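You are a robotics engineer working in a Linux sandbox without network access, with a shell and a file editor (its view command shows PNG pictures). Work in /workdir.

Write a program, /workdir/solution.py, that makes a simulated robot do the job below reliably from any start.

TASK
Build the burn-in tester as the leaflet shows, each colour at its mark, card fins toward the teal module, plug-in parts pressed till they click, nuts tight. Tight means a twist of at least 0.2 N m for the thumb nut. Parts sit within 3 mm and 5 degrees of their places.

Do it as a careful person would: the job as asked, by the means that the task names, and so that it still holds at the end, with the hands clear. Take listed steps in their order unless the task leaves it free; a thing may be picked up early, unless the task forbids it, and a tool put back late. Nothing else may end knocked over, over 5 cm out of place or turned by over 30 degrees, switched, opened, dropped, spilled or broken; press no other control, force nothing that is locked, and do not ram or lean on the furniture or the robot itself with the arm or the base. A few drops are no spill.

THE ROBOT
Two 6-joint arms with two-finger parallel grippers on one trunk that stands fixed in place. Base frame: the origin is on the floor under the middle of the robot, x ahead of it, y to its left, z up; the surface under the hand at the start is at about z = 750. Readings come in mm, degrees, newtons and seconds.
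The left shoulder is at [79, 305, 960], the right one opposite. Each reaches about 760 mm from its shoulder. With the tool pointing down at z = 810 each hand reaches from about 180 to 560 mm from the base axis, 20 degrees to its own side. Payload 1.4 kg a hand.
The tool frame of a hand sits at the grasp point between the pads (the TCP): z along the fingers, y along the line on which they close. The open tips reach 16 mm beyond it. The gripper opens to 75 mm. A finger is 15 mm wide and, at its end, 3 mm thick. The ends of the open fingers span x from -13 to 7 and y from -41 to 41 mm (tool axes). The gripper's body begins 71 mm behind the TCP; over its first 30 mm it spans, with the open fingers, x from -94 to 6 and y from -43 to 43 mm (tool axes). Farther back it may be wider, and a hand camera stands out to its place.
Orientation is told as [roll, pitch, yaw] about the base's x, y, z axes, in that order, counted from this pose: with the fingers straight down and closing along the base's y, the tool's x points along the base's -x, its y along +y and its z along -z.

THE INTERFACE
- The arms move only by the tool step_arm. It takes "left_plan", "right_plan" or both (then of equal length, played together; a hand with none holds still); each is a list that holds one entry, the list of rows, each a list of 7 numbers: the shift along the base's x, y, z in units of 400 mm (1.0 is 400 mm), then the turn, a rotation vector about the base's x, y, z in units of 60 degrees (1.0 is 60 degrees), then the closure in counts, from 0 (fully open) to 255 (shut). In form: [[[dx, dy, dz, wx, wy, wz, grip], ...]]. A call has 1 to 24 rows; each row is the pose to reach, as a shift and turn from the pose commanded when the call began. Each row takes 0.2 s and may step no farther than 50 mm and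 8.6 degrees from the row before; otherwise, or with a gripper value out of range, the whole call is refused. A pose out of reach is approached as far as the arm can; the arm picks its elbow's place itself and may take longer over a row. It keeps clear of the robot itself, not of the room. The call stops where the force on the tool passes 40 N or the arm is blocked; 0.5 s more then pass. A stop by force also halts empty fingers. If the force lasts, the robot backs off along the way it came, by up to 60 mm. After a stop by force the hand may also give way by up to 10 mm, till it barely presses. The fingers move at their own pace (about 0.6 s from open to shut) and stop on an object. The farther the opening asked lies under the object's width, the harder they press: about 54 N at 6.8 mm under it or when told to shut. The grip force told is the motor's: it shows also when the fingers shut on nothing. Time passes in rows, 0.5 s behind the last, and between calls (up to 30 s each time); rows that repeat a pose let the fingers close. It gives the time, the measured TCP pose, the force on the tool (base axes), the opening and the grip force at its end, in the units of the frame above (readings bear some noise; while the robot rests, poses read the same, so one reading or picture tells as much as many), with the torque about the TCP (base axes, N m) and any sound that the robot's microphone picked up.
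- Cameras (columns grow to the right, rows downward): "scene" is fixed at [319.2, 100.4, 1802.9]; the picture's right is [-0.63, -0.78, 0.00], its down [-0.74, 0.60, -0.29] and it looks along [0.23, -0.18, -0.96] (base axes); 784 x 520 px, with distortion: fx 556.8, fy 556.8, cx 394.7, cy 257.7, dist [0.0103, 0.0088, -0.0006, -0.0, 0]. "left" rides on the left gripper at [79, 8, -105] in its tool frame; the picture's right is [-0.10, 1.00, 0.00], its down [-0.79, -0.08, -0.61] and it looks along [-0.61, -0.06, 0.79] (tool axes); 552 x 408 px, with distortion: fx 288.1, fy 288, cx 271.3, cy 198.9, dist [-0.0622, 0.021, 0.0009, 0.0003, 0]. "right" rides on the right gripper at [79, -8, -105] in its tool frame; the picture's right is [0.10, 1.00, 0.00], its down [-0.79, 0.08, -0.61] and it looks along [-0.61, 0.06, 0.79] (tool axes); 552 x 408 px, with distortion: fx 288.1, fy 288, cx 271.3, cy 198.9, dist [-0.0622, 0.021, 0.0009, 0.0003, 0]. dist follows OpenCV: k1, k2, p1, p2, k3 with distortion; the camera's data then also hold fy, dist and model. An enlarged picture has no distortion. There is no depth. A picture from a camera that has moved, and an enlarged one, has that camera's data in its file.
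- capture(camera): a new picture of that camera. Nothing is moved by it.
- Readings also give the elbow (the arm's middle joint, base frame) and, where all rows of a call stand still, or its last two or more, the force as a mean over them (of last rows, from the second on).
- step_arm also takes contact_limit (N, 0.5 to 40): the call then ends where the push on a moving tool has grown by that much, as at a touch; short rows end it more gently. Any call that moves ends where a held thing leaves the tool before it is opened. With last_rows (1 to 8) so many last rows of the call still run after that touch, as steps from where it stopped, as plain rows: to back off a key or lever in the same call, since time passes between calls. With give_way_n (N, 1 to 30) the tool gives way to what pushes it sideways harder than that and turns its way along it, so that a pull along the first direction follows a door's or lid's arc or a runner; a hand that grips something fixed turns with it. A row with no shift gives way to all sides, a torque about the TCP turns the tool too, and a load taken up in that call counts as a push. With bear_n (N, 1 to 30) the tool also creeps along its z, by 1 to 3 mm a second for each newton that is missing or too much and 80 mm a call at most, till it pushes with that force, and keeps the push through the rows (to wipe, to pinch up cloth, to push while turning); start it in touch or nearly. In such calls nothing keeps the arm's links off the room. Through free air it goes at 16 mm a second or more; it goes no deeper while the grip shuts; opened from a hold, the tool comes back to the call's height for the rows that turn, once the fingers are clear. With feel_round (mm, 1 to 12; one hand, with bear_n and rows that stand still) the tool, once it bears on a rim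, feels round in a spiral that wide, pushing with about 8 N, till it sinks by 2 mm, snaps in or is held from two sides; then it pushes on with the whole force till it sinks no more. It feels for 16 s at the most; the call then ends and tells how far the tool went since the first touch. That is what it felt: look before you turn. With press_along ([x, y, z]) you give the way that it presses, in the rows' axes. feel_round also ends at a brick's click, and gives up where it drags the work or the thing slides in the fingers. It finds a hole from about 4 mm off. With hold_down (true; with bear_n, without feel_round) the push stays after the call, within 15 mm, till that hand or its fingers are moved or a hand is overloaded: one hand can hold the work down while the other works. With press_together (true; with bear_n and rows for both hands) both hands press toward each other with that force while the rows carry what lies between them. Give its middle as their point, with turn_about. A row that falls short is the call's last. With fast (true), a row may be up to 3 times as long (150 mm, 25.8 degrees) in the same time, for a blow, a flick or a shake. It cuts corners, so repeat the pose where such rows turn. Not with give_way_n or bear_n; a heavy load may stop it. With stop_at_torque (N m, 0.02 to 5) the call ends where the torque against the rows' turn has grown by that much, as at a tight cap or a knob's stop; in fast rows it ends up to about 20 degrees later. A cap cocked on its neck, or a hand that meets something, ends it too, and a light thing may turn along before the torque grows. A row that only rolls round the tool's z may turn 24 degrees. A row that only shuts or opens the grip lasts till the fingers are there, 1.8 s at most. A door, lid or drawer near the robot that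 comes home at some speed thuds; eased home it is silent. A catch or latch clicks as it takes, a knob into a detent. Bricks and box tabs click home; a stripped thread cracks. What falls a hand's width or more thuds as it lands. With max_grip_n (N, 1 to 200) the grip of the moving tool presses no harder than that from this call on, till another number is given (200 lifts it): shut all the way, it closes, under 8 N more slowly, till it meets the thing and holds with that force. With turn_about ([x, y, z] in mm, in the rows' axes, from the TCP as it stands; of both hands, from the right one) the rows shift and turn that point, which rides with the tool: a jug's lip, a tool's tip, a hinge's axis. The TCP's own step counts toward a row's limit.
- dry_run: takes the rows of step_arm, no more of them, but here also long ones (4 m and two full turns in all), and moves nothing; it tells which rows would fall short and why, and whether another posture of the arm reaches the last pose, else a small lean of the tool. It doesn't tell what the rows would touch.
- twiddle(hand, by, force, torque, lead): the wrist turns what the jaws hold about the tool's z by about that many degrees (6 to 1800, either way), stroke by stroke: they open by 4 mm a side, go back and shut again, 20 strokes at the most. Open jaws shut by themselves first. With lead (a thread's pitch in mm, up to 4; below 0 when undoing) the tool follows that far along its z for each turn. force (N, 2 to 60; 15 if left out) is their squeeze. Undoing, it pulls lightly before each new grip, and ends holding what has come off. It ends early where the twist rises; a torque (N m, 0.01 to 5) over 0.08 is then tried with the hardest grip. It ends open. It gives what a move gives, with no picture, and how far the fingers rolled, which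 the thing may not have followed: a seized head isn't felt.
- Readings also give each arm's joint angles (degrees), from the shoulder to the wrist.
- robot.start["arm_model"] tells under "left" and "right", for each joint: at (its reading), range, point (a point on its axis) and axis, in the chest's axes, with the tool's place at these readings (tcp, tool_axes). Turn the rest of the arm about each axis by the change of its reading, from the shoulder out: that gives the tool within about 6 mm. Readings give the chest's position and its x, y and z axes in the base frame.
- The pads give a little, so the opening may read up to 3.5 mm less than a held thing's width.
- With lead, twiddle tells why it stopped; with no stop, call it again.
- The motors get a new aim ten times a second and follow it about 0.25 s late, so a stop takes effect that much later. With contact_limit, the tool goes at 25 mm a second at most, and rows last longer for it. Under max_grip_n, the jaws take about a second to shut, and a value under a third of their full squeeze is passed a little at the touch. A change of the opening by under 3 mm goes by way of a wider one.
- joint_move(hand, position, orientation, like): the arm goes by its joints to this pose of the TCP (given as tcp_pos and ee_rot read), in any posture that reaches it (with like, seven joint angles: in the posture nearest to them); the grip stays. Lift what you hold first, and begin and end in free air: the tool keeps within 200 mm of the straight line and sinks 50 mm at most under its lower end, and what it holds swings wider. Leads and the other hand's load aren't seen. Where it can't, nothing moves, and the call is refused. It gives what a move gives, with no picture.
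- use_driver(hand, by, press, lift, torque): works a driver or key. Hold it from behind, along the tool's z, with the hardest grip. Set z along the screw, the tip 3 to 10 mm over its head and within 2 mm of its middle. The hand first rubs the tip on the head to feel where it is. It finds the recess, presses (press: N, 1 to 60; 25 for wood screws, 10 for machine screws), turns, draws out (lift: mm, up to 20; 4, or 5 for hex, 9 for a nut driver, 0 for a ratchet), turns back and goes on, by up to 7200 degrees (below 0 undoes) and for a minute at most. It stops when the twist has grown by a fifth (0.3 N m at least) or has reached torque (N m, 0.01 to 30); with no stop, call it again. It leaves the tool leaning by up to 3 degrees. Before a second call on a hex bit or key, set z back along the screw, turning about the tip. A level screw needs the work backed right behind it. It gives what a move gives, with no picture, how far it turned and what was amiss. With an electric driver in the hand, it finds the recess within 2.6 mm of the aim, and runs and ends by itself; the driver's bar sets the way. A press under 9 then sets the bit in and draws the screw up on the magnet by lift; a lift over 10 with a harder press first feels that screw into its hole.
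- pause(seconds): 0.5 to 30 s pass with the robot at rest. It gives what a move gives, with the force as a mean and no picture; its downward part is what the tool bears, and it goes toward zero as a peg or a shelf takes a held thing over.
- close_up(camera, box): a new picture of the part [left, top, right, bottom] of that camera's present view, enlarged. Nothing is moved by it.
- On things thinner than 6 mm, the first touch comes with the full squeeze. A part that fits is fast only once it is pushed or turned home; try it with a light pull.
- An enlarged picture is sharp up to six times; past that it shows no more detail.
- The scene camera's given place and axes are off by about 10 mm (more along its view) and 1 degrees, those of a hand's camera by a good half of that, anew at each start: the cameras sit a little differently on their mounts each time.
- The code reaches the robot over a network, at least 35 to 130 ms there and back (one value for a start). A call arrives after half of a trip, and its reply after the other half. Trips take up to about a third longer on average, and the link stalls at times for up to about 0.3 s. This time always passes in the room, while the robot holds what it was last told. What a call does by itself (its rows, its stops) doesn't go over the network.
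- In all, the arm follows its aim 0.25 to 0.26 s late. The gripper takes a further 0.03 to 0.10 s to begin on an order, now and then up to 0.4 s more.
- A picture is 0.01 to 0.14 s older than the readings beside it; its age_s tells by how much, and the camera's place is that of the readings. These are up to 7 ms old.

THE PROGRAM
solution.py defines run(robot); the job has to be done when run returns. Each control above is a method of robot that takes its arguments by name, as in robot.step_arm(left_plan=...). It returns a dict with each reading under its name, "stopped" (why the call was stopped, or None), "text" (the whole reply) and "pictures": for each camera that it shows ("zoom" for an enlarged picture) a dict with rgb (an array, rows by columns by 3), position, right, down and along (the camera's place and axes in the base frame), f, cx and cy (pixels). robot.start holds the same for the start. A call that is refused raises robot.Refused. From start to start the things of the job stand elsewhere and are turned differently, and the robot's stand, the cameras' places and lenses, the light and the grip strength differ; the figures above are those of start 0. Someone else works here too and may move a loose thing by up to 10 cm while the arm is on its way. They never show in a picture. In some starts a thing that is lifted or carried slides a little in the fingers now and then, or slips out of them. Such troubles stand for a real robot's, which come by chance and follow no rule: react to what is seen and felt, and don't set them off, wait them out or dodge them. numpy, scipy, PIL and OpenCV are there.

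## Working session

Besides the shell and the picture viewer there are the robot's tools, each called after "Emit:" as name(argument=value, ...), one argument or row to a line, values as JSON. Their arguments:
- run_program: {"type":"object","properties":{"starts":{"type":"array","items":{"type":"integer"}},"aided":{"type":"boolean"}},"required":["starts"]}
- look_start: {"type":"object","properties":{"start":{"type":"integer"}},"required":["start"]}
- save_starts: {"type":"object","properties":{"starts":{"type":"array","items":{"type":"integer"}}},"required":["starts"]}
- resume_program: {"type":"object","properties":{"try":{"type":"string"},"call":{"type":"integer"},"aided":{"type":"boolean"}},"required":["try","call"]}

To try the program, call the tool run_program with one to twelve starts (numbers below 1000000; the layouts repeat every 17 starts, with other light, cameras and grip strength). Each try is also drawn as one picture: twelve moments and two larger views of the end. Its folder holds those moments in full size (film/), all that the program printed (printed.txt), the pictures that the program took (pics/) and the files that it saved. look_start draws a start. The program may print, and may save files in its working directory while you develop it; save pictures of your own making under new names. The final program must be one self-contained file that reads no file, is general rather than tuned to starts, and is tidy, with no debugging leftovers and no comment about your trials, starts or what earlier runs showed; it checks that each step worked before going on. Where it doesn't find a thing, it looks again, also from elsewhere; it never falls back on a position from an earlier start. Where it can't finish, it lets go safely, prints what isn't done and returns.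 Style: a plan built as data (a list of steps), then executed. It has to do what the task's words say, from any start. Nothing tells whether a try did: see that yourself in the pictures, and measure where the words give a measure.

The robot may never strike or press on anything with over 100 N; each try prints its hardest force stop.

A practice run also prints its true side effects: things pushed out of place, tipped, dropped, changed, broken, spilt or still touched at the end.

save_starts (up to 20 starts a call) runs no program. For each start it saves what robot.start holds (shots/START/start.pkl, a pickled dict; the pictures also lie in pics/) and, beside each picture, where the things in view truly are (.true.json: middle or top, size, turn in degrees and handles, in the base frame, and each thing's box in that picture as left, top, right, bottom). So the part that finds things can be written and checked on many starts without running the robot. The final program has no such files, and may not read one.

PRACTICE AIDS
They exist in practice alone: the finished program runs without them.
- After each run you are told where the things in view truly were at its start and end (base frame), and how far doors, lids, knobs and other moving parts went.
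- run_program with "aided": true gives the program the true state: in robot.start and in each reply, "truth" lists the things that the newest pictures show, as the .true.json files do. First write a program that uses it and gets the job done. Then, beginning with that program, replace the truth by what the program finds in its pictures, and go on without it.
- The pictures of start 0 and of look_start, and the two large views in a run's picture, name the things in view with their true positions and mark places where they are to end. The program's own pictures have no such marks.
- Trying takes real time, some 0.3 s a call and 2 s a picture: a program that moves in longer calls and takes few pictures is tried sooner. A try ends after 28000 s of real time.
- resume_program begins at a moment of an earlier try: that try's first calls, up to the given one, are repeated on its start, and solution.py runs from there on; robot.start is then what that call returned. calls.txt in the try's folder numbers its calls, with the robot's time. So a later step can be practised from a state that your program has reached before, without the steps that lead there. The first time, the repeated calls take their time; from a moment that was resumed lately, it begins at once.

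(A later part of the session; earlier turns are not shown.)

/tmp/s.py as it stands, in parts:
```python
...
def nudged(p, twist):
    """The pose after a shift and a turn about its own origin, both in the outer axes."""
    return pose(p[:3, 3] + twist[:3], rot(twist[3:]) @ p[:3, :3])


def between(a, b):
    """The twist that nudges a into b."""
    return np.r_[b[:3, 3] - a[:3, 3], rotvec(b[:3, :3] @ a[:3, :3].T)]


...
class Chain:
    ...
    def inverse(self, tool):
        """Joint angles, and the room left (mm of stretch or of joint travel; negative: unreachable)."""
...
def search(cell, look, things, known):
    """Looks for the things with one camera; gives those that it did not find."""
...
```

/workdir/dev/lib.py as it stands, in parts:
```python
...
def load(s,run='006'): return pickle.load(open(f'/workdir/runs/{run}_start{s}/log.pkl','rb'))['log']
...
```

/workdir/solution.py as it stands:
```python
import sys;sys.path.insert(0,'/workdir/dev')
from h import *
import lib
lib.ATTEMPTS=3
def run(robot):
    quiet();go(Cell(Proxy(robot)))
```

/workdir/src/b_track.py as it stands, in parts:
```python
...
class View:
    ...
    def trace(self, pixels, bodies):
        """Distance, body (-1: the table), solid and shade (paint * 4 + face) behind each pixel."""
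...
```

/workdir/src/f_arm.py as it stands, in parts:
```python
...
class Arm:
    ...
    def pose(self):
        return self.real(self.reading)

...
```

View /workdir/runs/029_start22/film.png

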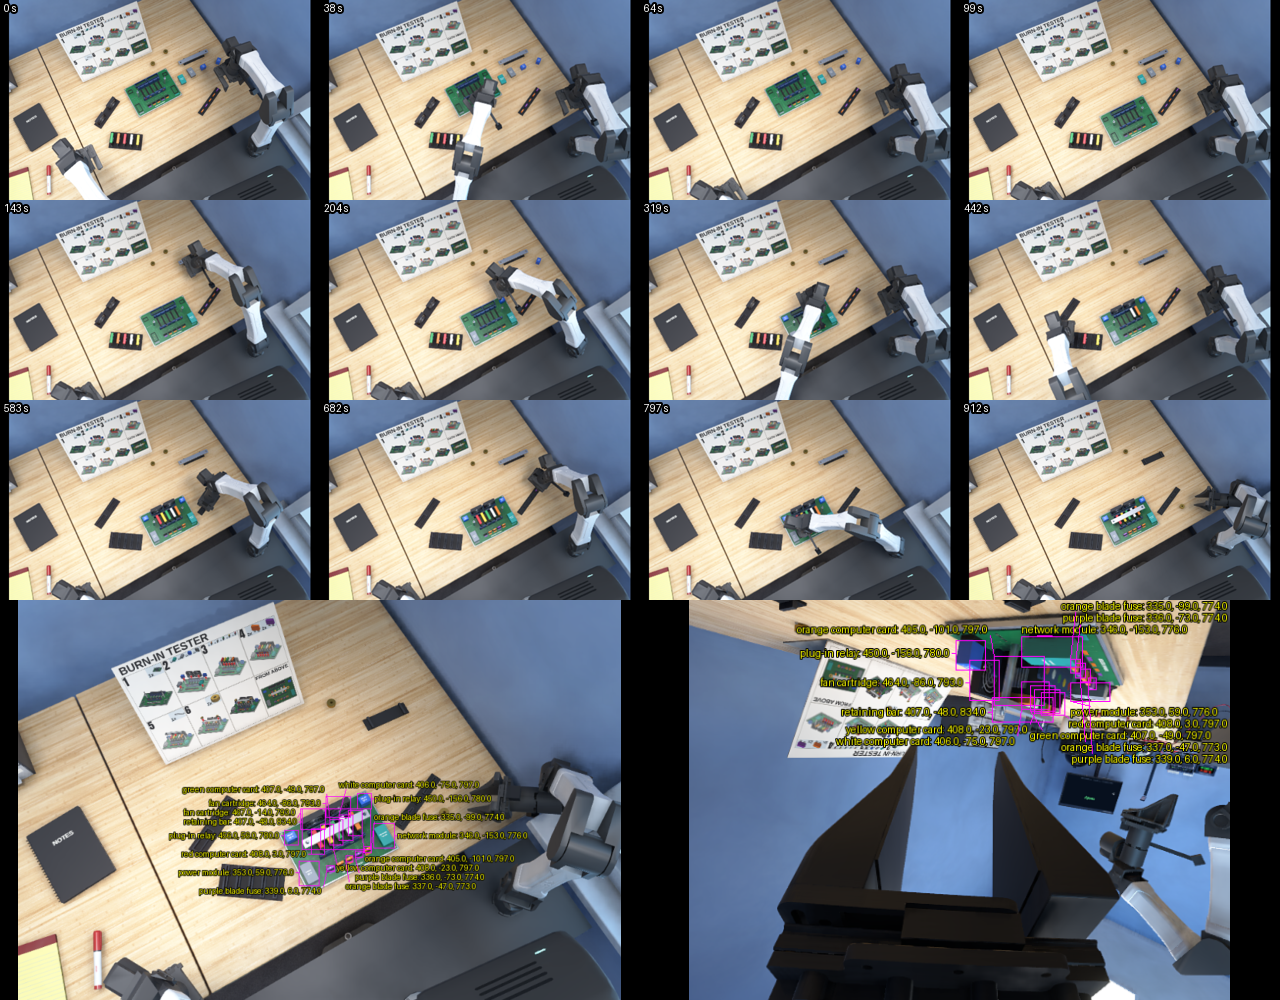

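```bash
cd /workdir; sed -n '/STEP 7/,/STEP 8/p' runs/029_start18/log.txt | cut -c6-140; sed -n 219,227p runs/029_start18/trace.txt | cut -c1-200;  sed -n '/STEP 19/,/STEP 20/p' runs/029_start22/log.txt | cut -c6-140 | head -42
```

```text
#### STEP 7 fit relay 1 of 2
CHECKPOINT 7 201
==  relay right 28 21 10.83
inspect relay right 0.88 124 [5.9 -3.4 0.9 0.0 -0.3 -0.1]
 at [4.5 -1.6 7.2 -0.5 -0.9 -0.2] [-7.2 1.8 0.9]
 gripped [2.6 -1.5 3.8 -0.3 -0.4 -0.1] 27.00
 lifted 27.00
 in hand 0.94 88 [0.1 -0.2 -0.8 -0.2 0.6 -0.4]
right chassis 0.89 591 [1.8 0.6 0.9 0.3 0.2 -0.2] 6.56
 in hand 0.97 74 [1.3 -0.1 -3.9 -0.3 -0.5 -0.2]
right chassis 0.79 269 [1.2 3.3 0.8 0.3 0.1 0.0] 17.51
 settled [0.0 0.0 0.0] [5.2 3.1 16.4 0.6 -0.7 -0.2]
 down [11.0 10.2 17.4 2.3 -2.2 0.2] [-7.5 -9.4 -0.1] 3
 hops 0
  resync [-4.6 -5.8 -14.2 -1.8 1.8 -0.2]
right chassis 0.79 239 [1.8 3.4 1.9 0.1 0.4 0.2] 16.35
 SEATED relay 0.82 [0.7 -0.1 1.4 -3.4 -1.2 1.4]
 RESULT [{'name': 'plug-in relay', 'centre': [465.0, 88.0, 781.0], 'yaw': -87.0, 'tilt': 4, 'foot_top_z': [763.0, 798.0]}] [456.3 82.2 
#### STEP 8 fit fan 2 of 2
219 step_arm {'right_plan': '1 rows to [0.7, 2.1, 3.9, 0.3, -0.8, -0.4, 255.0]'} -> t321.4 [465.3, 111.5, 818.9] [8.1, -22.7, -5.6] F[6.6, 6.0, -0.6] T[0.02, 0.03, 0.05] g27.0/51.5 
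220 step_arm {'right_plan': '2 rows to [-0.2, -0.2, 2.2, 0.1, 0.2, 0.0, 255.0]'} -> t322.6 [466.2, 109.8, 819.4] [8.1, -22.5, -5.7] F[10.8, 11.1, -1.9] T[-0.11, 0.03, -0.01] g27.0/51.2 
221 step_arm {'right_plan': '1 rows to [-0.1, 0.4, -2.2, -0.0, -0.1, 0.0, 255.0]'} -> t323.4 [464.8, 109.3, 816.3] [7.9, -22.3, -5.6] F[4.1, 4.8, -0.3] T[-0.05, 0.03, -0.01] g27.0/51.1 
222 step_arm {'right_plan': '2 rows to [0.1, -0.4, 2.3, -0.1, -0.0, -0.0, 255.0]'} -> t324.5 [466.4, 110.4, 821.4] [8.2, -22.7, -5.8] F[5.0, 5.2, -0.3] T[0.01, 0.02, -0.02] g27.0/51.2 
223 step_arm {'right_plan': '1 rows to [-0.2, 0.4, -2.3, 0.1, 0.0, 0.1, 255.0]'} -> t325.3 [465.9, 110.0, 818.4] [7.9, -22.5, -5.7] F[1.5, 2.8, -0.4] T[-0.03, -0.02, -0.01] g27.0/51.0 
224 step_arm {'right_plan': '6 rows to [4.7, 3.1, -12.6, -0.3, 0.4, 0.4, 255.0]'} -> t327.2 [475.8, 119.4, 820.4] [9.9, -23.8, -6.1] F[-7.5, -9.4, -0.1] T[0.04, -0.05, -0.02] g27.0/51.1 
225 step_arm {'right_plan': '3 rows to [-14.4, -14.9, -31.1, -4.3, 4.4, 0.6, 255.0]'} -> t328.9 [464.0, 109.2, 793.5] [6.0, -20.9, -4.5] F[-4.8, -4.9, -0.5] T[0.02, -0.11, -0.01] g27.0/51.4 heard: sna
226 step_arm {'right_plan': '3 rows to [3.4, 1.5, 6.4, 0.7, -1.0, -0.0, 255.0]'} -> t330.2 [467.0, 111.5, 803.7] [7.1, -21.9, -4.9] F[8.3, 7.3, 1.1] T[-0.05, 0.05, -0.03] g27.0/50.7 
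227 step_arm {'right_plan': '1 rows to [0.0, 0.0, 0.0, 0.0, 0.0, 0.0, 136.0]'} -> t331.6 [469.2, 114.2, 807.1] [8.1, -22.6, -5.3] F[9.2, 9.4, -1.0] T[-0.11, 0.05, 0.01] g35.0/0.1 
#### STEP 19 fit fuse 1 of 5
CHECKPOINT 19 483
==  purple fuse right 18.80 18 34.39
inspect purple fuse right 1.00 92 [1.3 -0.9 2.5 0.1 0.7 -2.0]
 at [-1.3 0.2 -1.4 -0.0 0.2 0.1] [-1.4 0.9 1.4]
 gripped [-0.4 0.2 -1.5 0.1 0.1 0.1] 17.70
 lifted 17.70
 in hand 0.98 100 [1.4 -0.2 -2.5 0.1 -0.0 -0.1]
right chassis 0.87 400 [1.4 0.3 0.4 -0.0 -0.0 -0.0] 1.26
 in hand 0.92 93 [2.0 -0.2 -4.0 0.1 -1.1 -0.3]
right chassis 0.89 258 [-0.3 -0.3 0.2 0.1 0.3 0.1] 1.38
 settled [0.0 0.0 0.0] [-0.4 0.1 9.7 -0.0 0.4 0.1]
 down [2.3 3.4 3.2 0.2 -0.3 0.1] [1.2 0.6 2.6] 8
 press [1.8 3.0 0.5 -0.3 -0.3 0.1] [2.3 2.9 7.9] 0
 press [1.3 2.5 -0.3 -0.4 -0.1 0.2] [0.6 0.8 13.6] 0
 press [1.2 1.2 -1.5 -0.7 0.2 0.3] [0.4 0.8 19.4] 0
 in hand 0.89 99 [2.1 -0.3 -3.9 0.1 -0.0 -0.3]
right chassis 0.83 252 [-1.2 1.3 -0.2 0.0 0.2 0.2] 2.29
 settled [0.8 0.0 0.0] [2.3 2.1 11.1 0.4 -0.4 0.1]
 down [-0.9 0.5 3.3 -0.0 -0.3 0.2] [-0.7 -1.0 2.3] 8
 press [-2.3 0.4 1.9 -0.3 -0.2 0.3] [1.2 1.5 9.4] 0
 press [-2.6 -0.0 1.2 -0.4 -0.2 0.1] [1.0 1.1 14.8] 0
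 press [-3.2 -0.8 0.2 -0.8 0.1 0.0] [-1.4 -0.5 20.7] 0
 in hand 0.95 96 [2.4 -0.3 -4.9 0.1 -1.2 -0.3]
right chassis 0.85 258 [0.9 -1.4 -0.2 0.1 0.3 -0.1] 3.09
 settled [0.8 0.0 0.0] [2.7 -0.0 11.7 0.3 -0.4 -0.3]
 down [1.6 2.4 2.4 0.5 -0.5 0.1] [-2.9 -2.6 3.7] 8
 press [0.4 2.7 1.2 0.3 -0.3 0.4] [1.7 0.8 10.3] 0
 press [-0.2 2.1 0.2 0.0 0.1 0.4] [-2.8 -2.8 14.7] 0
 press [-1.2 0.8 -0.9 -0.1 0.2 0.4] [-2.2 -1.1 20.6] 0
 in hand 0.90 91 [1.9 -0.2 -3.9 0.1 -1.1 -0.3]
right chassis 0.83 258 [-1.1 1.9 0.2 0.0 0.2 0.2] 3.30
 settled [0.8 -0.4 0.0] [2.5 1.5 12.3 0.3 -0.4 -0.1]
 down [2.5 2.9 1.9 0.6 -0.2 0.1] [-0.9 -1.5 1.7] 8
 press [1.6 2.4 0.4 0.1 0.3 0.3] [-3.1 -4.3 8.7] 0
 press [0.9 2.0 -0.5 0.1 0.4 0.3] [-0.2 -0.5 14.5] 0
 press [0.2 1.5 -1.7 0.0 0.7 0.3] [-3.2 -2.6 19.5] 0
 in hand 0.94 95 [2.0 -0.2 -4.1 0.1 -1.2 -0.3]
right chassis 0.88 258 [-0.1 -0.3 0.0 0.0 0.1 -0.0] 0.16
 settled [0.8 -0.4 0.0] [0.7 0.2 10.6 0.1 0.1 0.2]
 down [2.3 1.6 3.3 0.2 -0.4 0.0] [-4.8 -5.6 2.3] 8
 press [2.0 1.0 0.6 -0.2 -0.4 0.0] [-4.0 -4.7 8.5] 0
```

```bash
cd /workdir; sed -n 224,226p runs/029_start18/calls.txt | cut -c1-300; cat > dev/t3.py <<'E'
from h import *
run=sys.argv[1];side=sys.argv[2];lo,hi=map(int,sys.argv[3:5]);c=pickle.load(open(f'/workdir/runs/{run}/ck_{sys.argv[5]}.pkl','rb'));a=c.arms[side];cmd=a.command;print('bias',a.bias,'off',a.errors[6:12],a.adrift)
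for l in open(f'/workdir/runs/{run}/trace.txt'):
    n=int(l.split()[0])
    if n<=c.robot or side+'_plan' not in l: continue
    d=np.array(eval(re.search(side+r"_plan': '\d+ rows to (\[.*?\])",l)[1]));p,r=map(eval,re.search(r't[\d.]+ (\[.*?\]) (\[.*?\])',l).groups())
    cmd=nudged(cmd,d[:6]);rd=pose(p,Rotation.from_euler('xyz',r,degrees=True).as_matrix()@DOWN)
    qa,ra=a.chain.inverse(cmd);qb,rb=a.chain.inverse(rd)
    if lo<=n<=hi: print(n,re.search(r'\d+ rows',l)[0],'room %.1f %.1f elbow %.1f'%(ra,rb,qa[2]),'dq',(qb-qa).round(1),between(cmd,rd).round(1))
    if 'stopped' in l: cmd=rd
E
cd dev; python t3.py 029_start18 right 202 225 7;  python t3.py 029_start22 right 500 520 19
```

```text
224 327.2 s step_arm
225 328.9 s step_arm
226 330.2 s step_arm
bias [-0.   -0.52  1.2  -1.19  0.23 -0.14] off [-0.69  0.    0.76  4.1   1.71 -4.29] False
202 17 rows room 45.8 44.6 elbow 62.4 dq [ 0.3  0.4 -0.6  0.8  0.2  0.2] [-0.1  2.4 -0.7  0.1  0.5 -0. ]
204 3 rows room 34.0 31.4 elbow 55.6 dq [ 0.1  0.4 -1.7  1.4 -0.1  0.1] [1.5 0.3 3.6 0.1 0.1 0. ]
205 2 rows room 33.0 29.6 elbow 55.0 dq [ 0.1  0.6 -2.2  1.6 -0.3  0.2] [ 2.9  0.7  4.6  0.4 -0.1  0. ]
206 4 rows room 29.1 26.5 elbow 52.4 dq [ 0.1  0.2 -1.8  1.5 -0.2  0.2] [ 2.1  0.7  5.9  0.3 -0.1 -0. ]
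207 2 rows room 29.9 27.1 elbow 53.0 dq [ 0.1  0.4 -1.9  1.5 -0.   0.3] [ 2.8  0.7  5.   0.1 -0.1 -0.2]
208 1 rows room 30.1 28.4 elbow 53.1 dq [ 0.1  0.1 -1.1  1.  -0.2  0. ] [ 1.7  1.1  4.3  0.2 -0.1  0.2]
209 2 rows room 29.6 26.6 elbow 52.8 dq [ 0.2  0.7 -2.1  1.3 -0.2  0.2] [ 3.8  1.8  3.5  0.2 -0.2  0.1]
210 1 rows room 29.8 27.1 elbow 52.9 dq [ 0.   0.3 -1.9  1.6 -0.4  0.4] [ 2.2  0.9  5.5  0.6 -0.1 -0.2]
211 1 rows room 29.8 26.5 elbow 52.9 dq [-0.   0.5 -2.2  1.6 -0.3  0.4] [ 3.1 -0.1  5.4  0.4 -0.2 -0.3]
212 5 rows room 23.1 19.0 elbow 48.2 dq [ 0.2  1.6 -3.3  2.2 -0.2  0.4] [ 2.6  2.3  0.1  0.6  0.4 -0.1]
213 23 rows room 41.8 37.0 elbow 60.2 dq [-0.2  1.8 -2.8  1.9 -0.6 -0.2] [ 1.7  1.4 -3.2 -0.4  1.   0.2]
215 6 rows room 14.5 11.0 elbow 41.0 dq [-0.2  1.4 -3.5  1.9 -0.3  0. ] [ 3.8  1.6  3.9  0.4  0.  -0.2]
216 3 rows room 18.0 13.6 elbow 44.1 dq [-0.3  1.8 -4.   2.5 -0.4 -0.1] [ 3.   1.   1.9  0.1  0.5 -0. ]
218 3 rows room 11.1 8.8 elbow 37.6 dq [-0.1  1.1 -2.6  1.7 -0.4  0.2] [ 0.6  1.4  2.   0.2  0.4 -0.1]
219 1 rows room 11.6 8.3 elbow 38.1 dq [-0.1  1.9 -3.8  2.1 -0.5 -0. ] [1.4 1.9 0.2 0.1 0.5 0.1]
220 2 rows room 11.1 8.2 elbow 37.6 dq [-0.3  1.8 -3.3  1.8 -0.4 -0.1] [ 2.5  0.4 -1.5  0.1  0.5  0. ]
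221 1 rows room 11.6 9.0 elbow 38.1 dq [-0.3  1.7 -3.   1.9 -0.6 -0.1] [ 1.2 -0.5 -2.4 -0.1  0.8  0. ]
222 2 rows room 11.1 8.1 elbow 37.6 dq [-0.3  1.7 -3.5  1.8 -0.5 -0. ] [ 2.7  1.   0.4  0.2  0.3 -0.1]
223 1 rows room 11.7 7.9 elbow 38.2 dq [-0.3  2.2 -4.5  2.7 -0.3  0. ] [ 2.4  0.2 -0.3 -0.1  0.6 -0.2]
224 6 rows room 6.6 3.8 elbow 32.1 dq [-0.2  0.9 -4.5  1.4 -0.4  0.1] [ 7.6  6.5 14.3  1.9 -1.3 -0.2]
225 3 rows room 5.4 3.9 elbow 30.4 dq [ 0.  -0.5 -2.6 -0.5  0.   0.8] [10.2 11.2 18.5  2.8 -2.5 -0.7]
bias [-0.   -1.   -0.4   1.05 -0.06  0.14] off [-2.06  1.    0.36  1.06  0.47  4.32] False
500 4 rows room 135.9 133.4 elbow 98.9 dq [-0.2  0.7 -0.8  0.  -0.6 -0.3] [ 1.5  2.5 -1.7  0.4  0.4  0.3]
501 3 rows room 137.8 132.9 elbow 99.5 dq [-0.  -1.4 -1.6 -1.8 -0.1 -0.1] [14.9 17.1 16.4  3.7 -3.1  0. ]
502 3 rows room 141.0 132.8 elbow 100.6 dq [-0.1 -3.  -2.7 -2.6 -0.  -0.1] [25.9 29.1 30.2  6.3 -5.4 -0. ]
503 3 rows room 144.4 132.2 elbow 101.6 dq [-0.2 -4.4 -4.  -3.2  0.  -0.3] [37.7 41.  42.5  8.7 -7.6  0.1]
504 3 rows room 131.2 128.3 elbow 97.3 dq [-0.3  1.3 -1.  -0.3 -0.3 -0.4] [ 3.6  1.9 -5.   0.1  0.2  0.1]
505 3 rows room 123.9 123.2 elbow 94.9 dq [-0.1  1.9 -0.3 -0.7 -0.4 -0.3] [ -0.3   0.  -11.9  -0.5   0.8   0.3]
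506 3 rows room 132.5 133.4 elbow 97.8 dq [-0.2  1.   0.3 -1.1 -0.2 -0.6] [ 1.  -1.3 -7.6 -0.2  0.2  0.4]
508 2 rows room 135.7 135.9 elbow 98.8 dq [-0.4  1.   0.1 -1.  -0.7 -0.3] [ 1.2  0.1 -6.7  0.3  0.5  0.1]
509 1 rows room 136.5 135.9 elbow 99.1 dq [-0.1  1.  -0.2 -0.4 -0.3  0. ] [ 0.2  0.4 -5.9 -0.1  0.4 -0.1]
510 2 rows room 136.2 136.6 elbow 99.0 dq [-0.1  0.9  0.1 -1.  -0.1 -0.1] [ 0.6  0.4 -6.5 -0.   0.1  0.1]
511 1 rows room 136.6 136.4 elbow 99.1 dq [-0.2  1.  -0.1 -0.7 -0.2 -0.2] [ 0.8 -0.2 -6.2 -0.1  0.3  0.1]
512 2 rows room 135.8 134.5 elbow 98.8 dq [-0.3  1.3 -0.4 -0.5 -0.3 -0.1] [ 1.8  0.2 -7.3 -0.1  0.4 -0.1]
513 1 rows room 137.7 136.7 elbow 99.5 dq [-0.4  1.2 -0.3 -0.9 -0.7 -0.4] [ 2.7  1.2 -6.2  0.4  0.4  0.2]
514 4 rows room 136.7 136.8 elbow 99.1 dq [-0.2  0.5  0.  -0.2 -0.4 -0.3] [-0.4 -1.  -3.6 -0.1  0.5  0.2]
515 3 rows room 142.0 136.7 elbow 100.9 dq [-0.2 -1.3 -1.7 -1.8 -0.2 -0.2] [15.8 16.8 15.9  3.7 -3.   0. ]
516 3 rows room 145.3 136.9 elbow 101.9 dq [-0.2 -2.9 -2.7 -2.8  0.2 -0. ] [27.1 29.1 29.8  6.3 -5.6 -0.2]
517 3 rows room 148.8 135.5 elbow 103.0 dq [-0.2 -4.2 -4.3 -3.1  0.5  0.1] [38.6 41.7 42.2  8.6 -7.8 -0.4]
518 3 rows room 136.1 134.7 elbow 98.9 dq [-0.3  1.2 -0.4 -0.6 -0.1 -0.1] [ 3.   0.2 -6.  -0.1  0.1 -0.2]
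519 2 rows room 132.0 131.5 elbow 97.6 dq [-0.1  1.7 -0.2 -0.5 -0.2  0.1] [ -0.7  -0.6 -10.9  -0.6   0.8  -0.1]
520 2 rows room 136.7 135.7 elbow 99.1 dq [ 0.   0.7 -0.3 -0.4 -0.2  0.1] [ 0.7  2.1 -3.5  0.2  0.1 -0. ]
```

```bash
cd /workdir; wc -l src/*.py; cat dev/h.py; cat dev/build.py
```

```text
   115 src/a_geom.py
   364 src/b_track.py
    79 src/c_models.py
    79 src/d_kin.py
    80 src/e_hand.py
   282 src/f_arm.py
    68 src/g_parts.py
    97 src/h_cell.py
   151 src/i_plan.py
   255 src/j_survey.py
   252 src/k_skills.py
   218 src/l_fit.py
    73 src/m_run.py
  2113 total
from lib import *
import lib,os,re
class Proxy:
    """counts calls, writes every call to trace.txt"""
    def __init__(s,robot,n=0): s.r=robot;s.n=n;s.start=robot.start;s.Refused=robot.Refused;s.f=open('trace.txt','w');s.last=robot.start;s.truth=robot.start.get('truth')
    def __getattr__(s,name):
        if name.startswith('__'): raise AttributeError(name)
        def call(**kw):
            s.n+=1
            o={k:(v if not k.endswith('_plan') else '%d rows to %s'%(len(v[0]),np.round(np.array(v[0][-1])*(400,400,400,60,60,60,1),1).tolist())) for k,v in kw.items()}
            try: r=getattr(s.r,name)(**kw)
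            except Exception as e: s.f.write('%d %s %s REFUSED %s\n'%(s.n,name,o,e));s.f.flush();raise
            t=' | '.join(l for l in r.get('text','').split('\n') if not re.match(r'(left_|right_|chest|time|truth|left joints|right joints|stops so far)',l) and 'centre' not in l)
            h='left' if 'left_plan' in kw or kw.get('hand')=='left' else 'right'
            if h+'_tcp_pos' in r and name not in('capture','close_up'): t='t%.1f %s %s F%s T%s g%s/%s '%(r['time'],r[h+'_tcp_pos'],r[h+'_ee_rot'],r[h+'_contact_force'],r[h+'_torque'],r[h+'_finger_gap'],r[h+'_finger_force'])+t;s.last=r
            else: t=''
            if r.get('truth'): s.truth=r['truth']
            s.f.write('%d %s %s -> %s\n'%(s.n,name,o,t[:700]));s.f.flush();return r
        return call
    def __reduce__(s): return (int,(s.n,))
def checkpoint(c,name):
    pickle.dump(c,open('ck_%s.pkl'%name,'wb'));log('CHECKPOINT',name,c.robot.n)
def restore(robot,run,name):
    c=pickle.load(open('/workdir/runs/%s/ck_%s.pkl'%(run,name),'rb'));c.robot=Proxy(robot,c.robot)
    for a in c.arms.values(): a.robot=c.robot
    for p,q in zip(c.things,make_kit()):
        for k in('grips','entry','turns','tilts','cue'): setattr(p,k,getattr(q,k))
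    return c
def go(c,first=0,last=99,skip=()):
    plan=make_plan()[:last]
    for n,step in list(enumerate(plan))[first:]:
        if n in skip: continue
        log('#### STEP',n,step.title);checkpoint(c,str(n))
        if not carry_out(c,step): checkpoint(c,'fail');give_up(c);print('NOT DONE from',n,step.title);return
    print('done')
"""concatenates src into one file without the development calls"""
import ast,glob,sys
src=''.join(open(f).read() for f in sorted(glob.glob('/workdir/src/*.py')))
drop=set()
for n in ast.walk(ast.parse(src)):
    if isinstance(n,ast.Expr) and isinstance(n.value,ast.Call) and getattr(n.value.func,'id','') in('log','keep','report'):
        drop|=set(range(n.lineno,n.end_lineno+1))
out=''.join(l for i,l in enumerate(src.splitlines(True),1) if i not in drop)
while '\n\n\n\n' in out: out=out.replace('\n\n\n\n','\n\n\n')
ast.parse(out);open(sys.argv[1] if len(sys.argv)>1 else '/workdir/solution.py','w').write(out);print(len(out.splitlines()),'lines')
```

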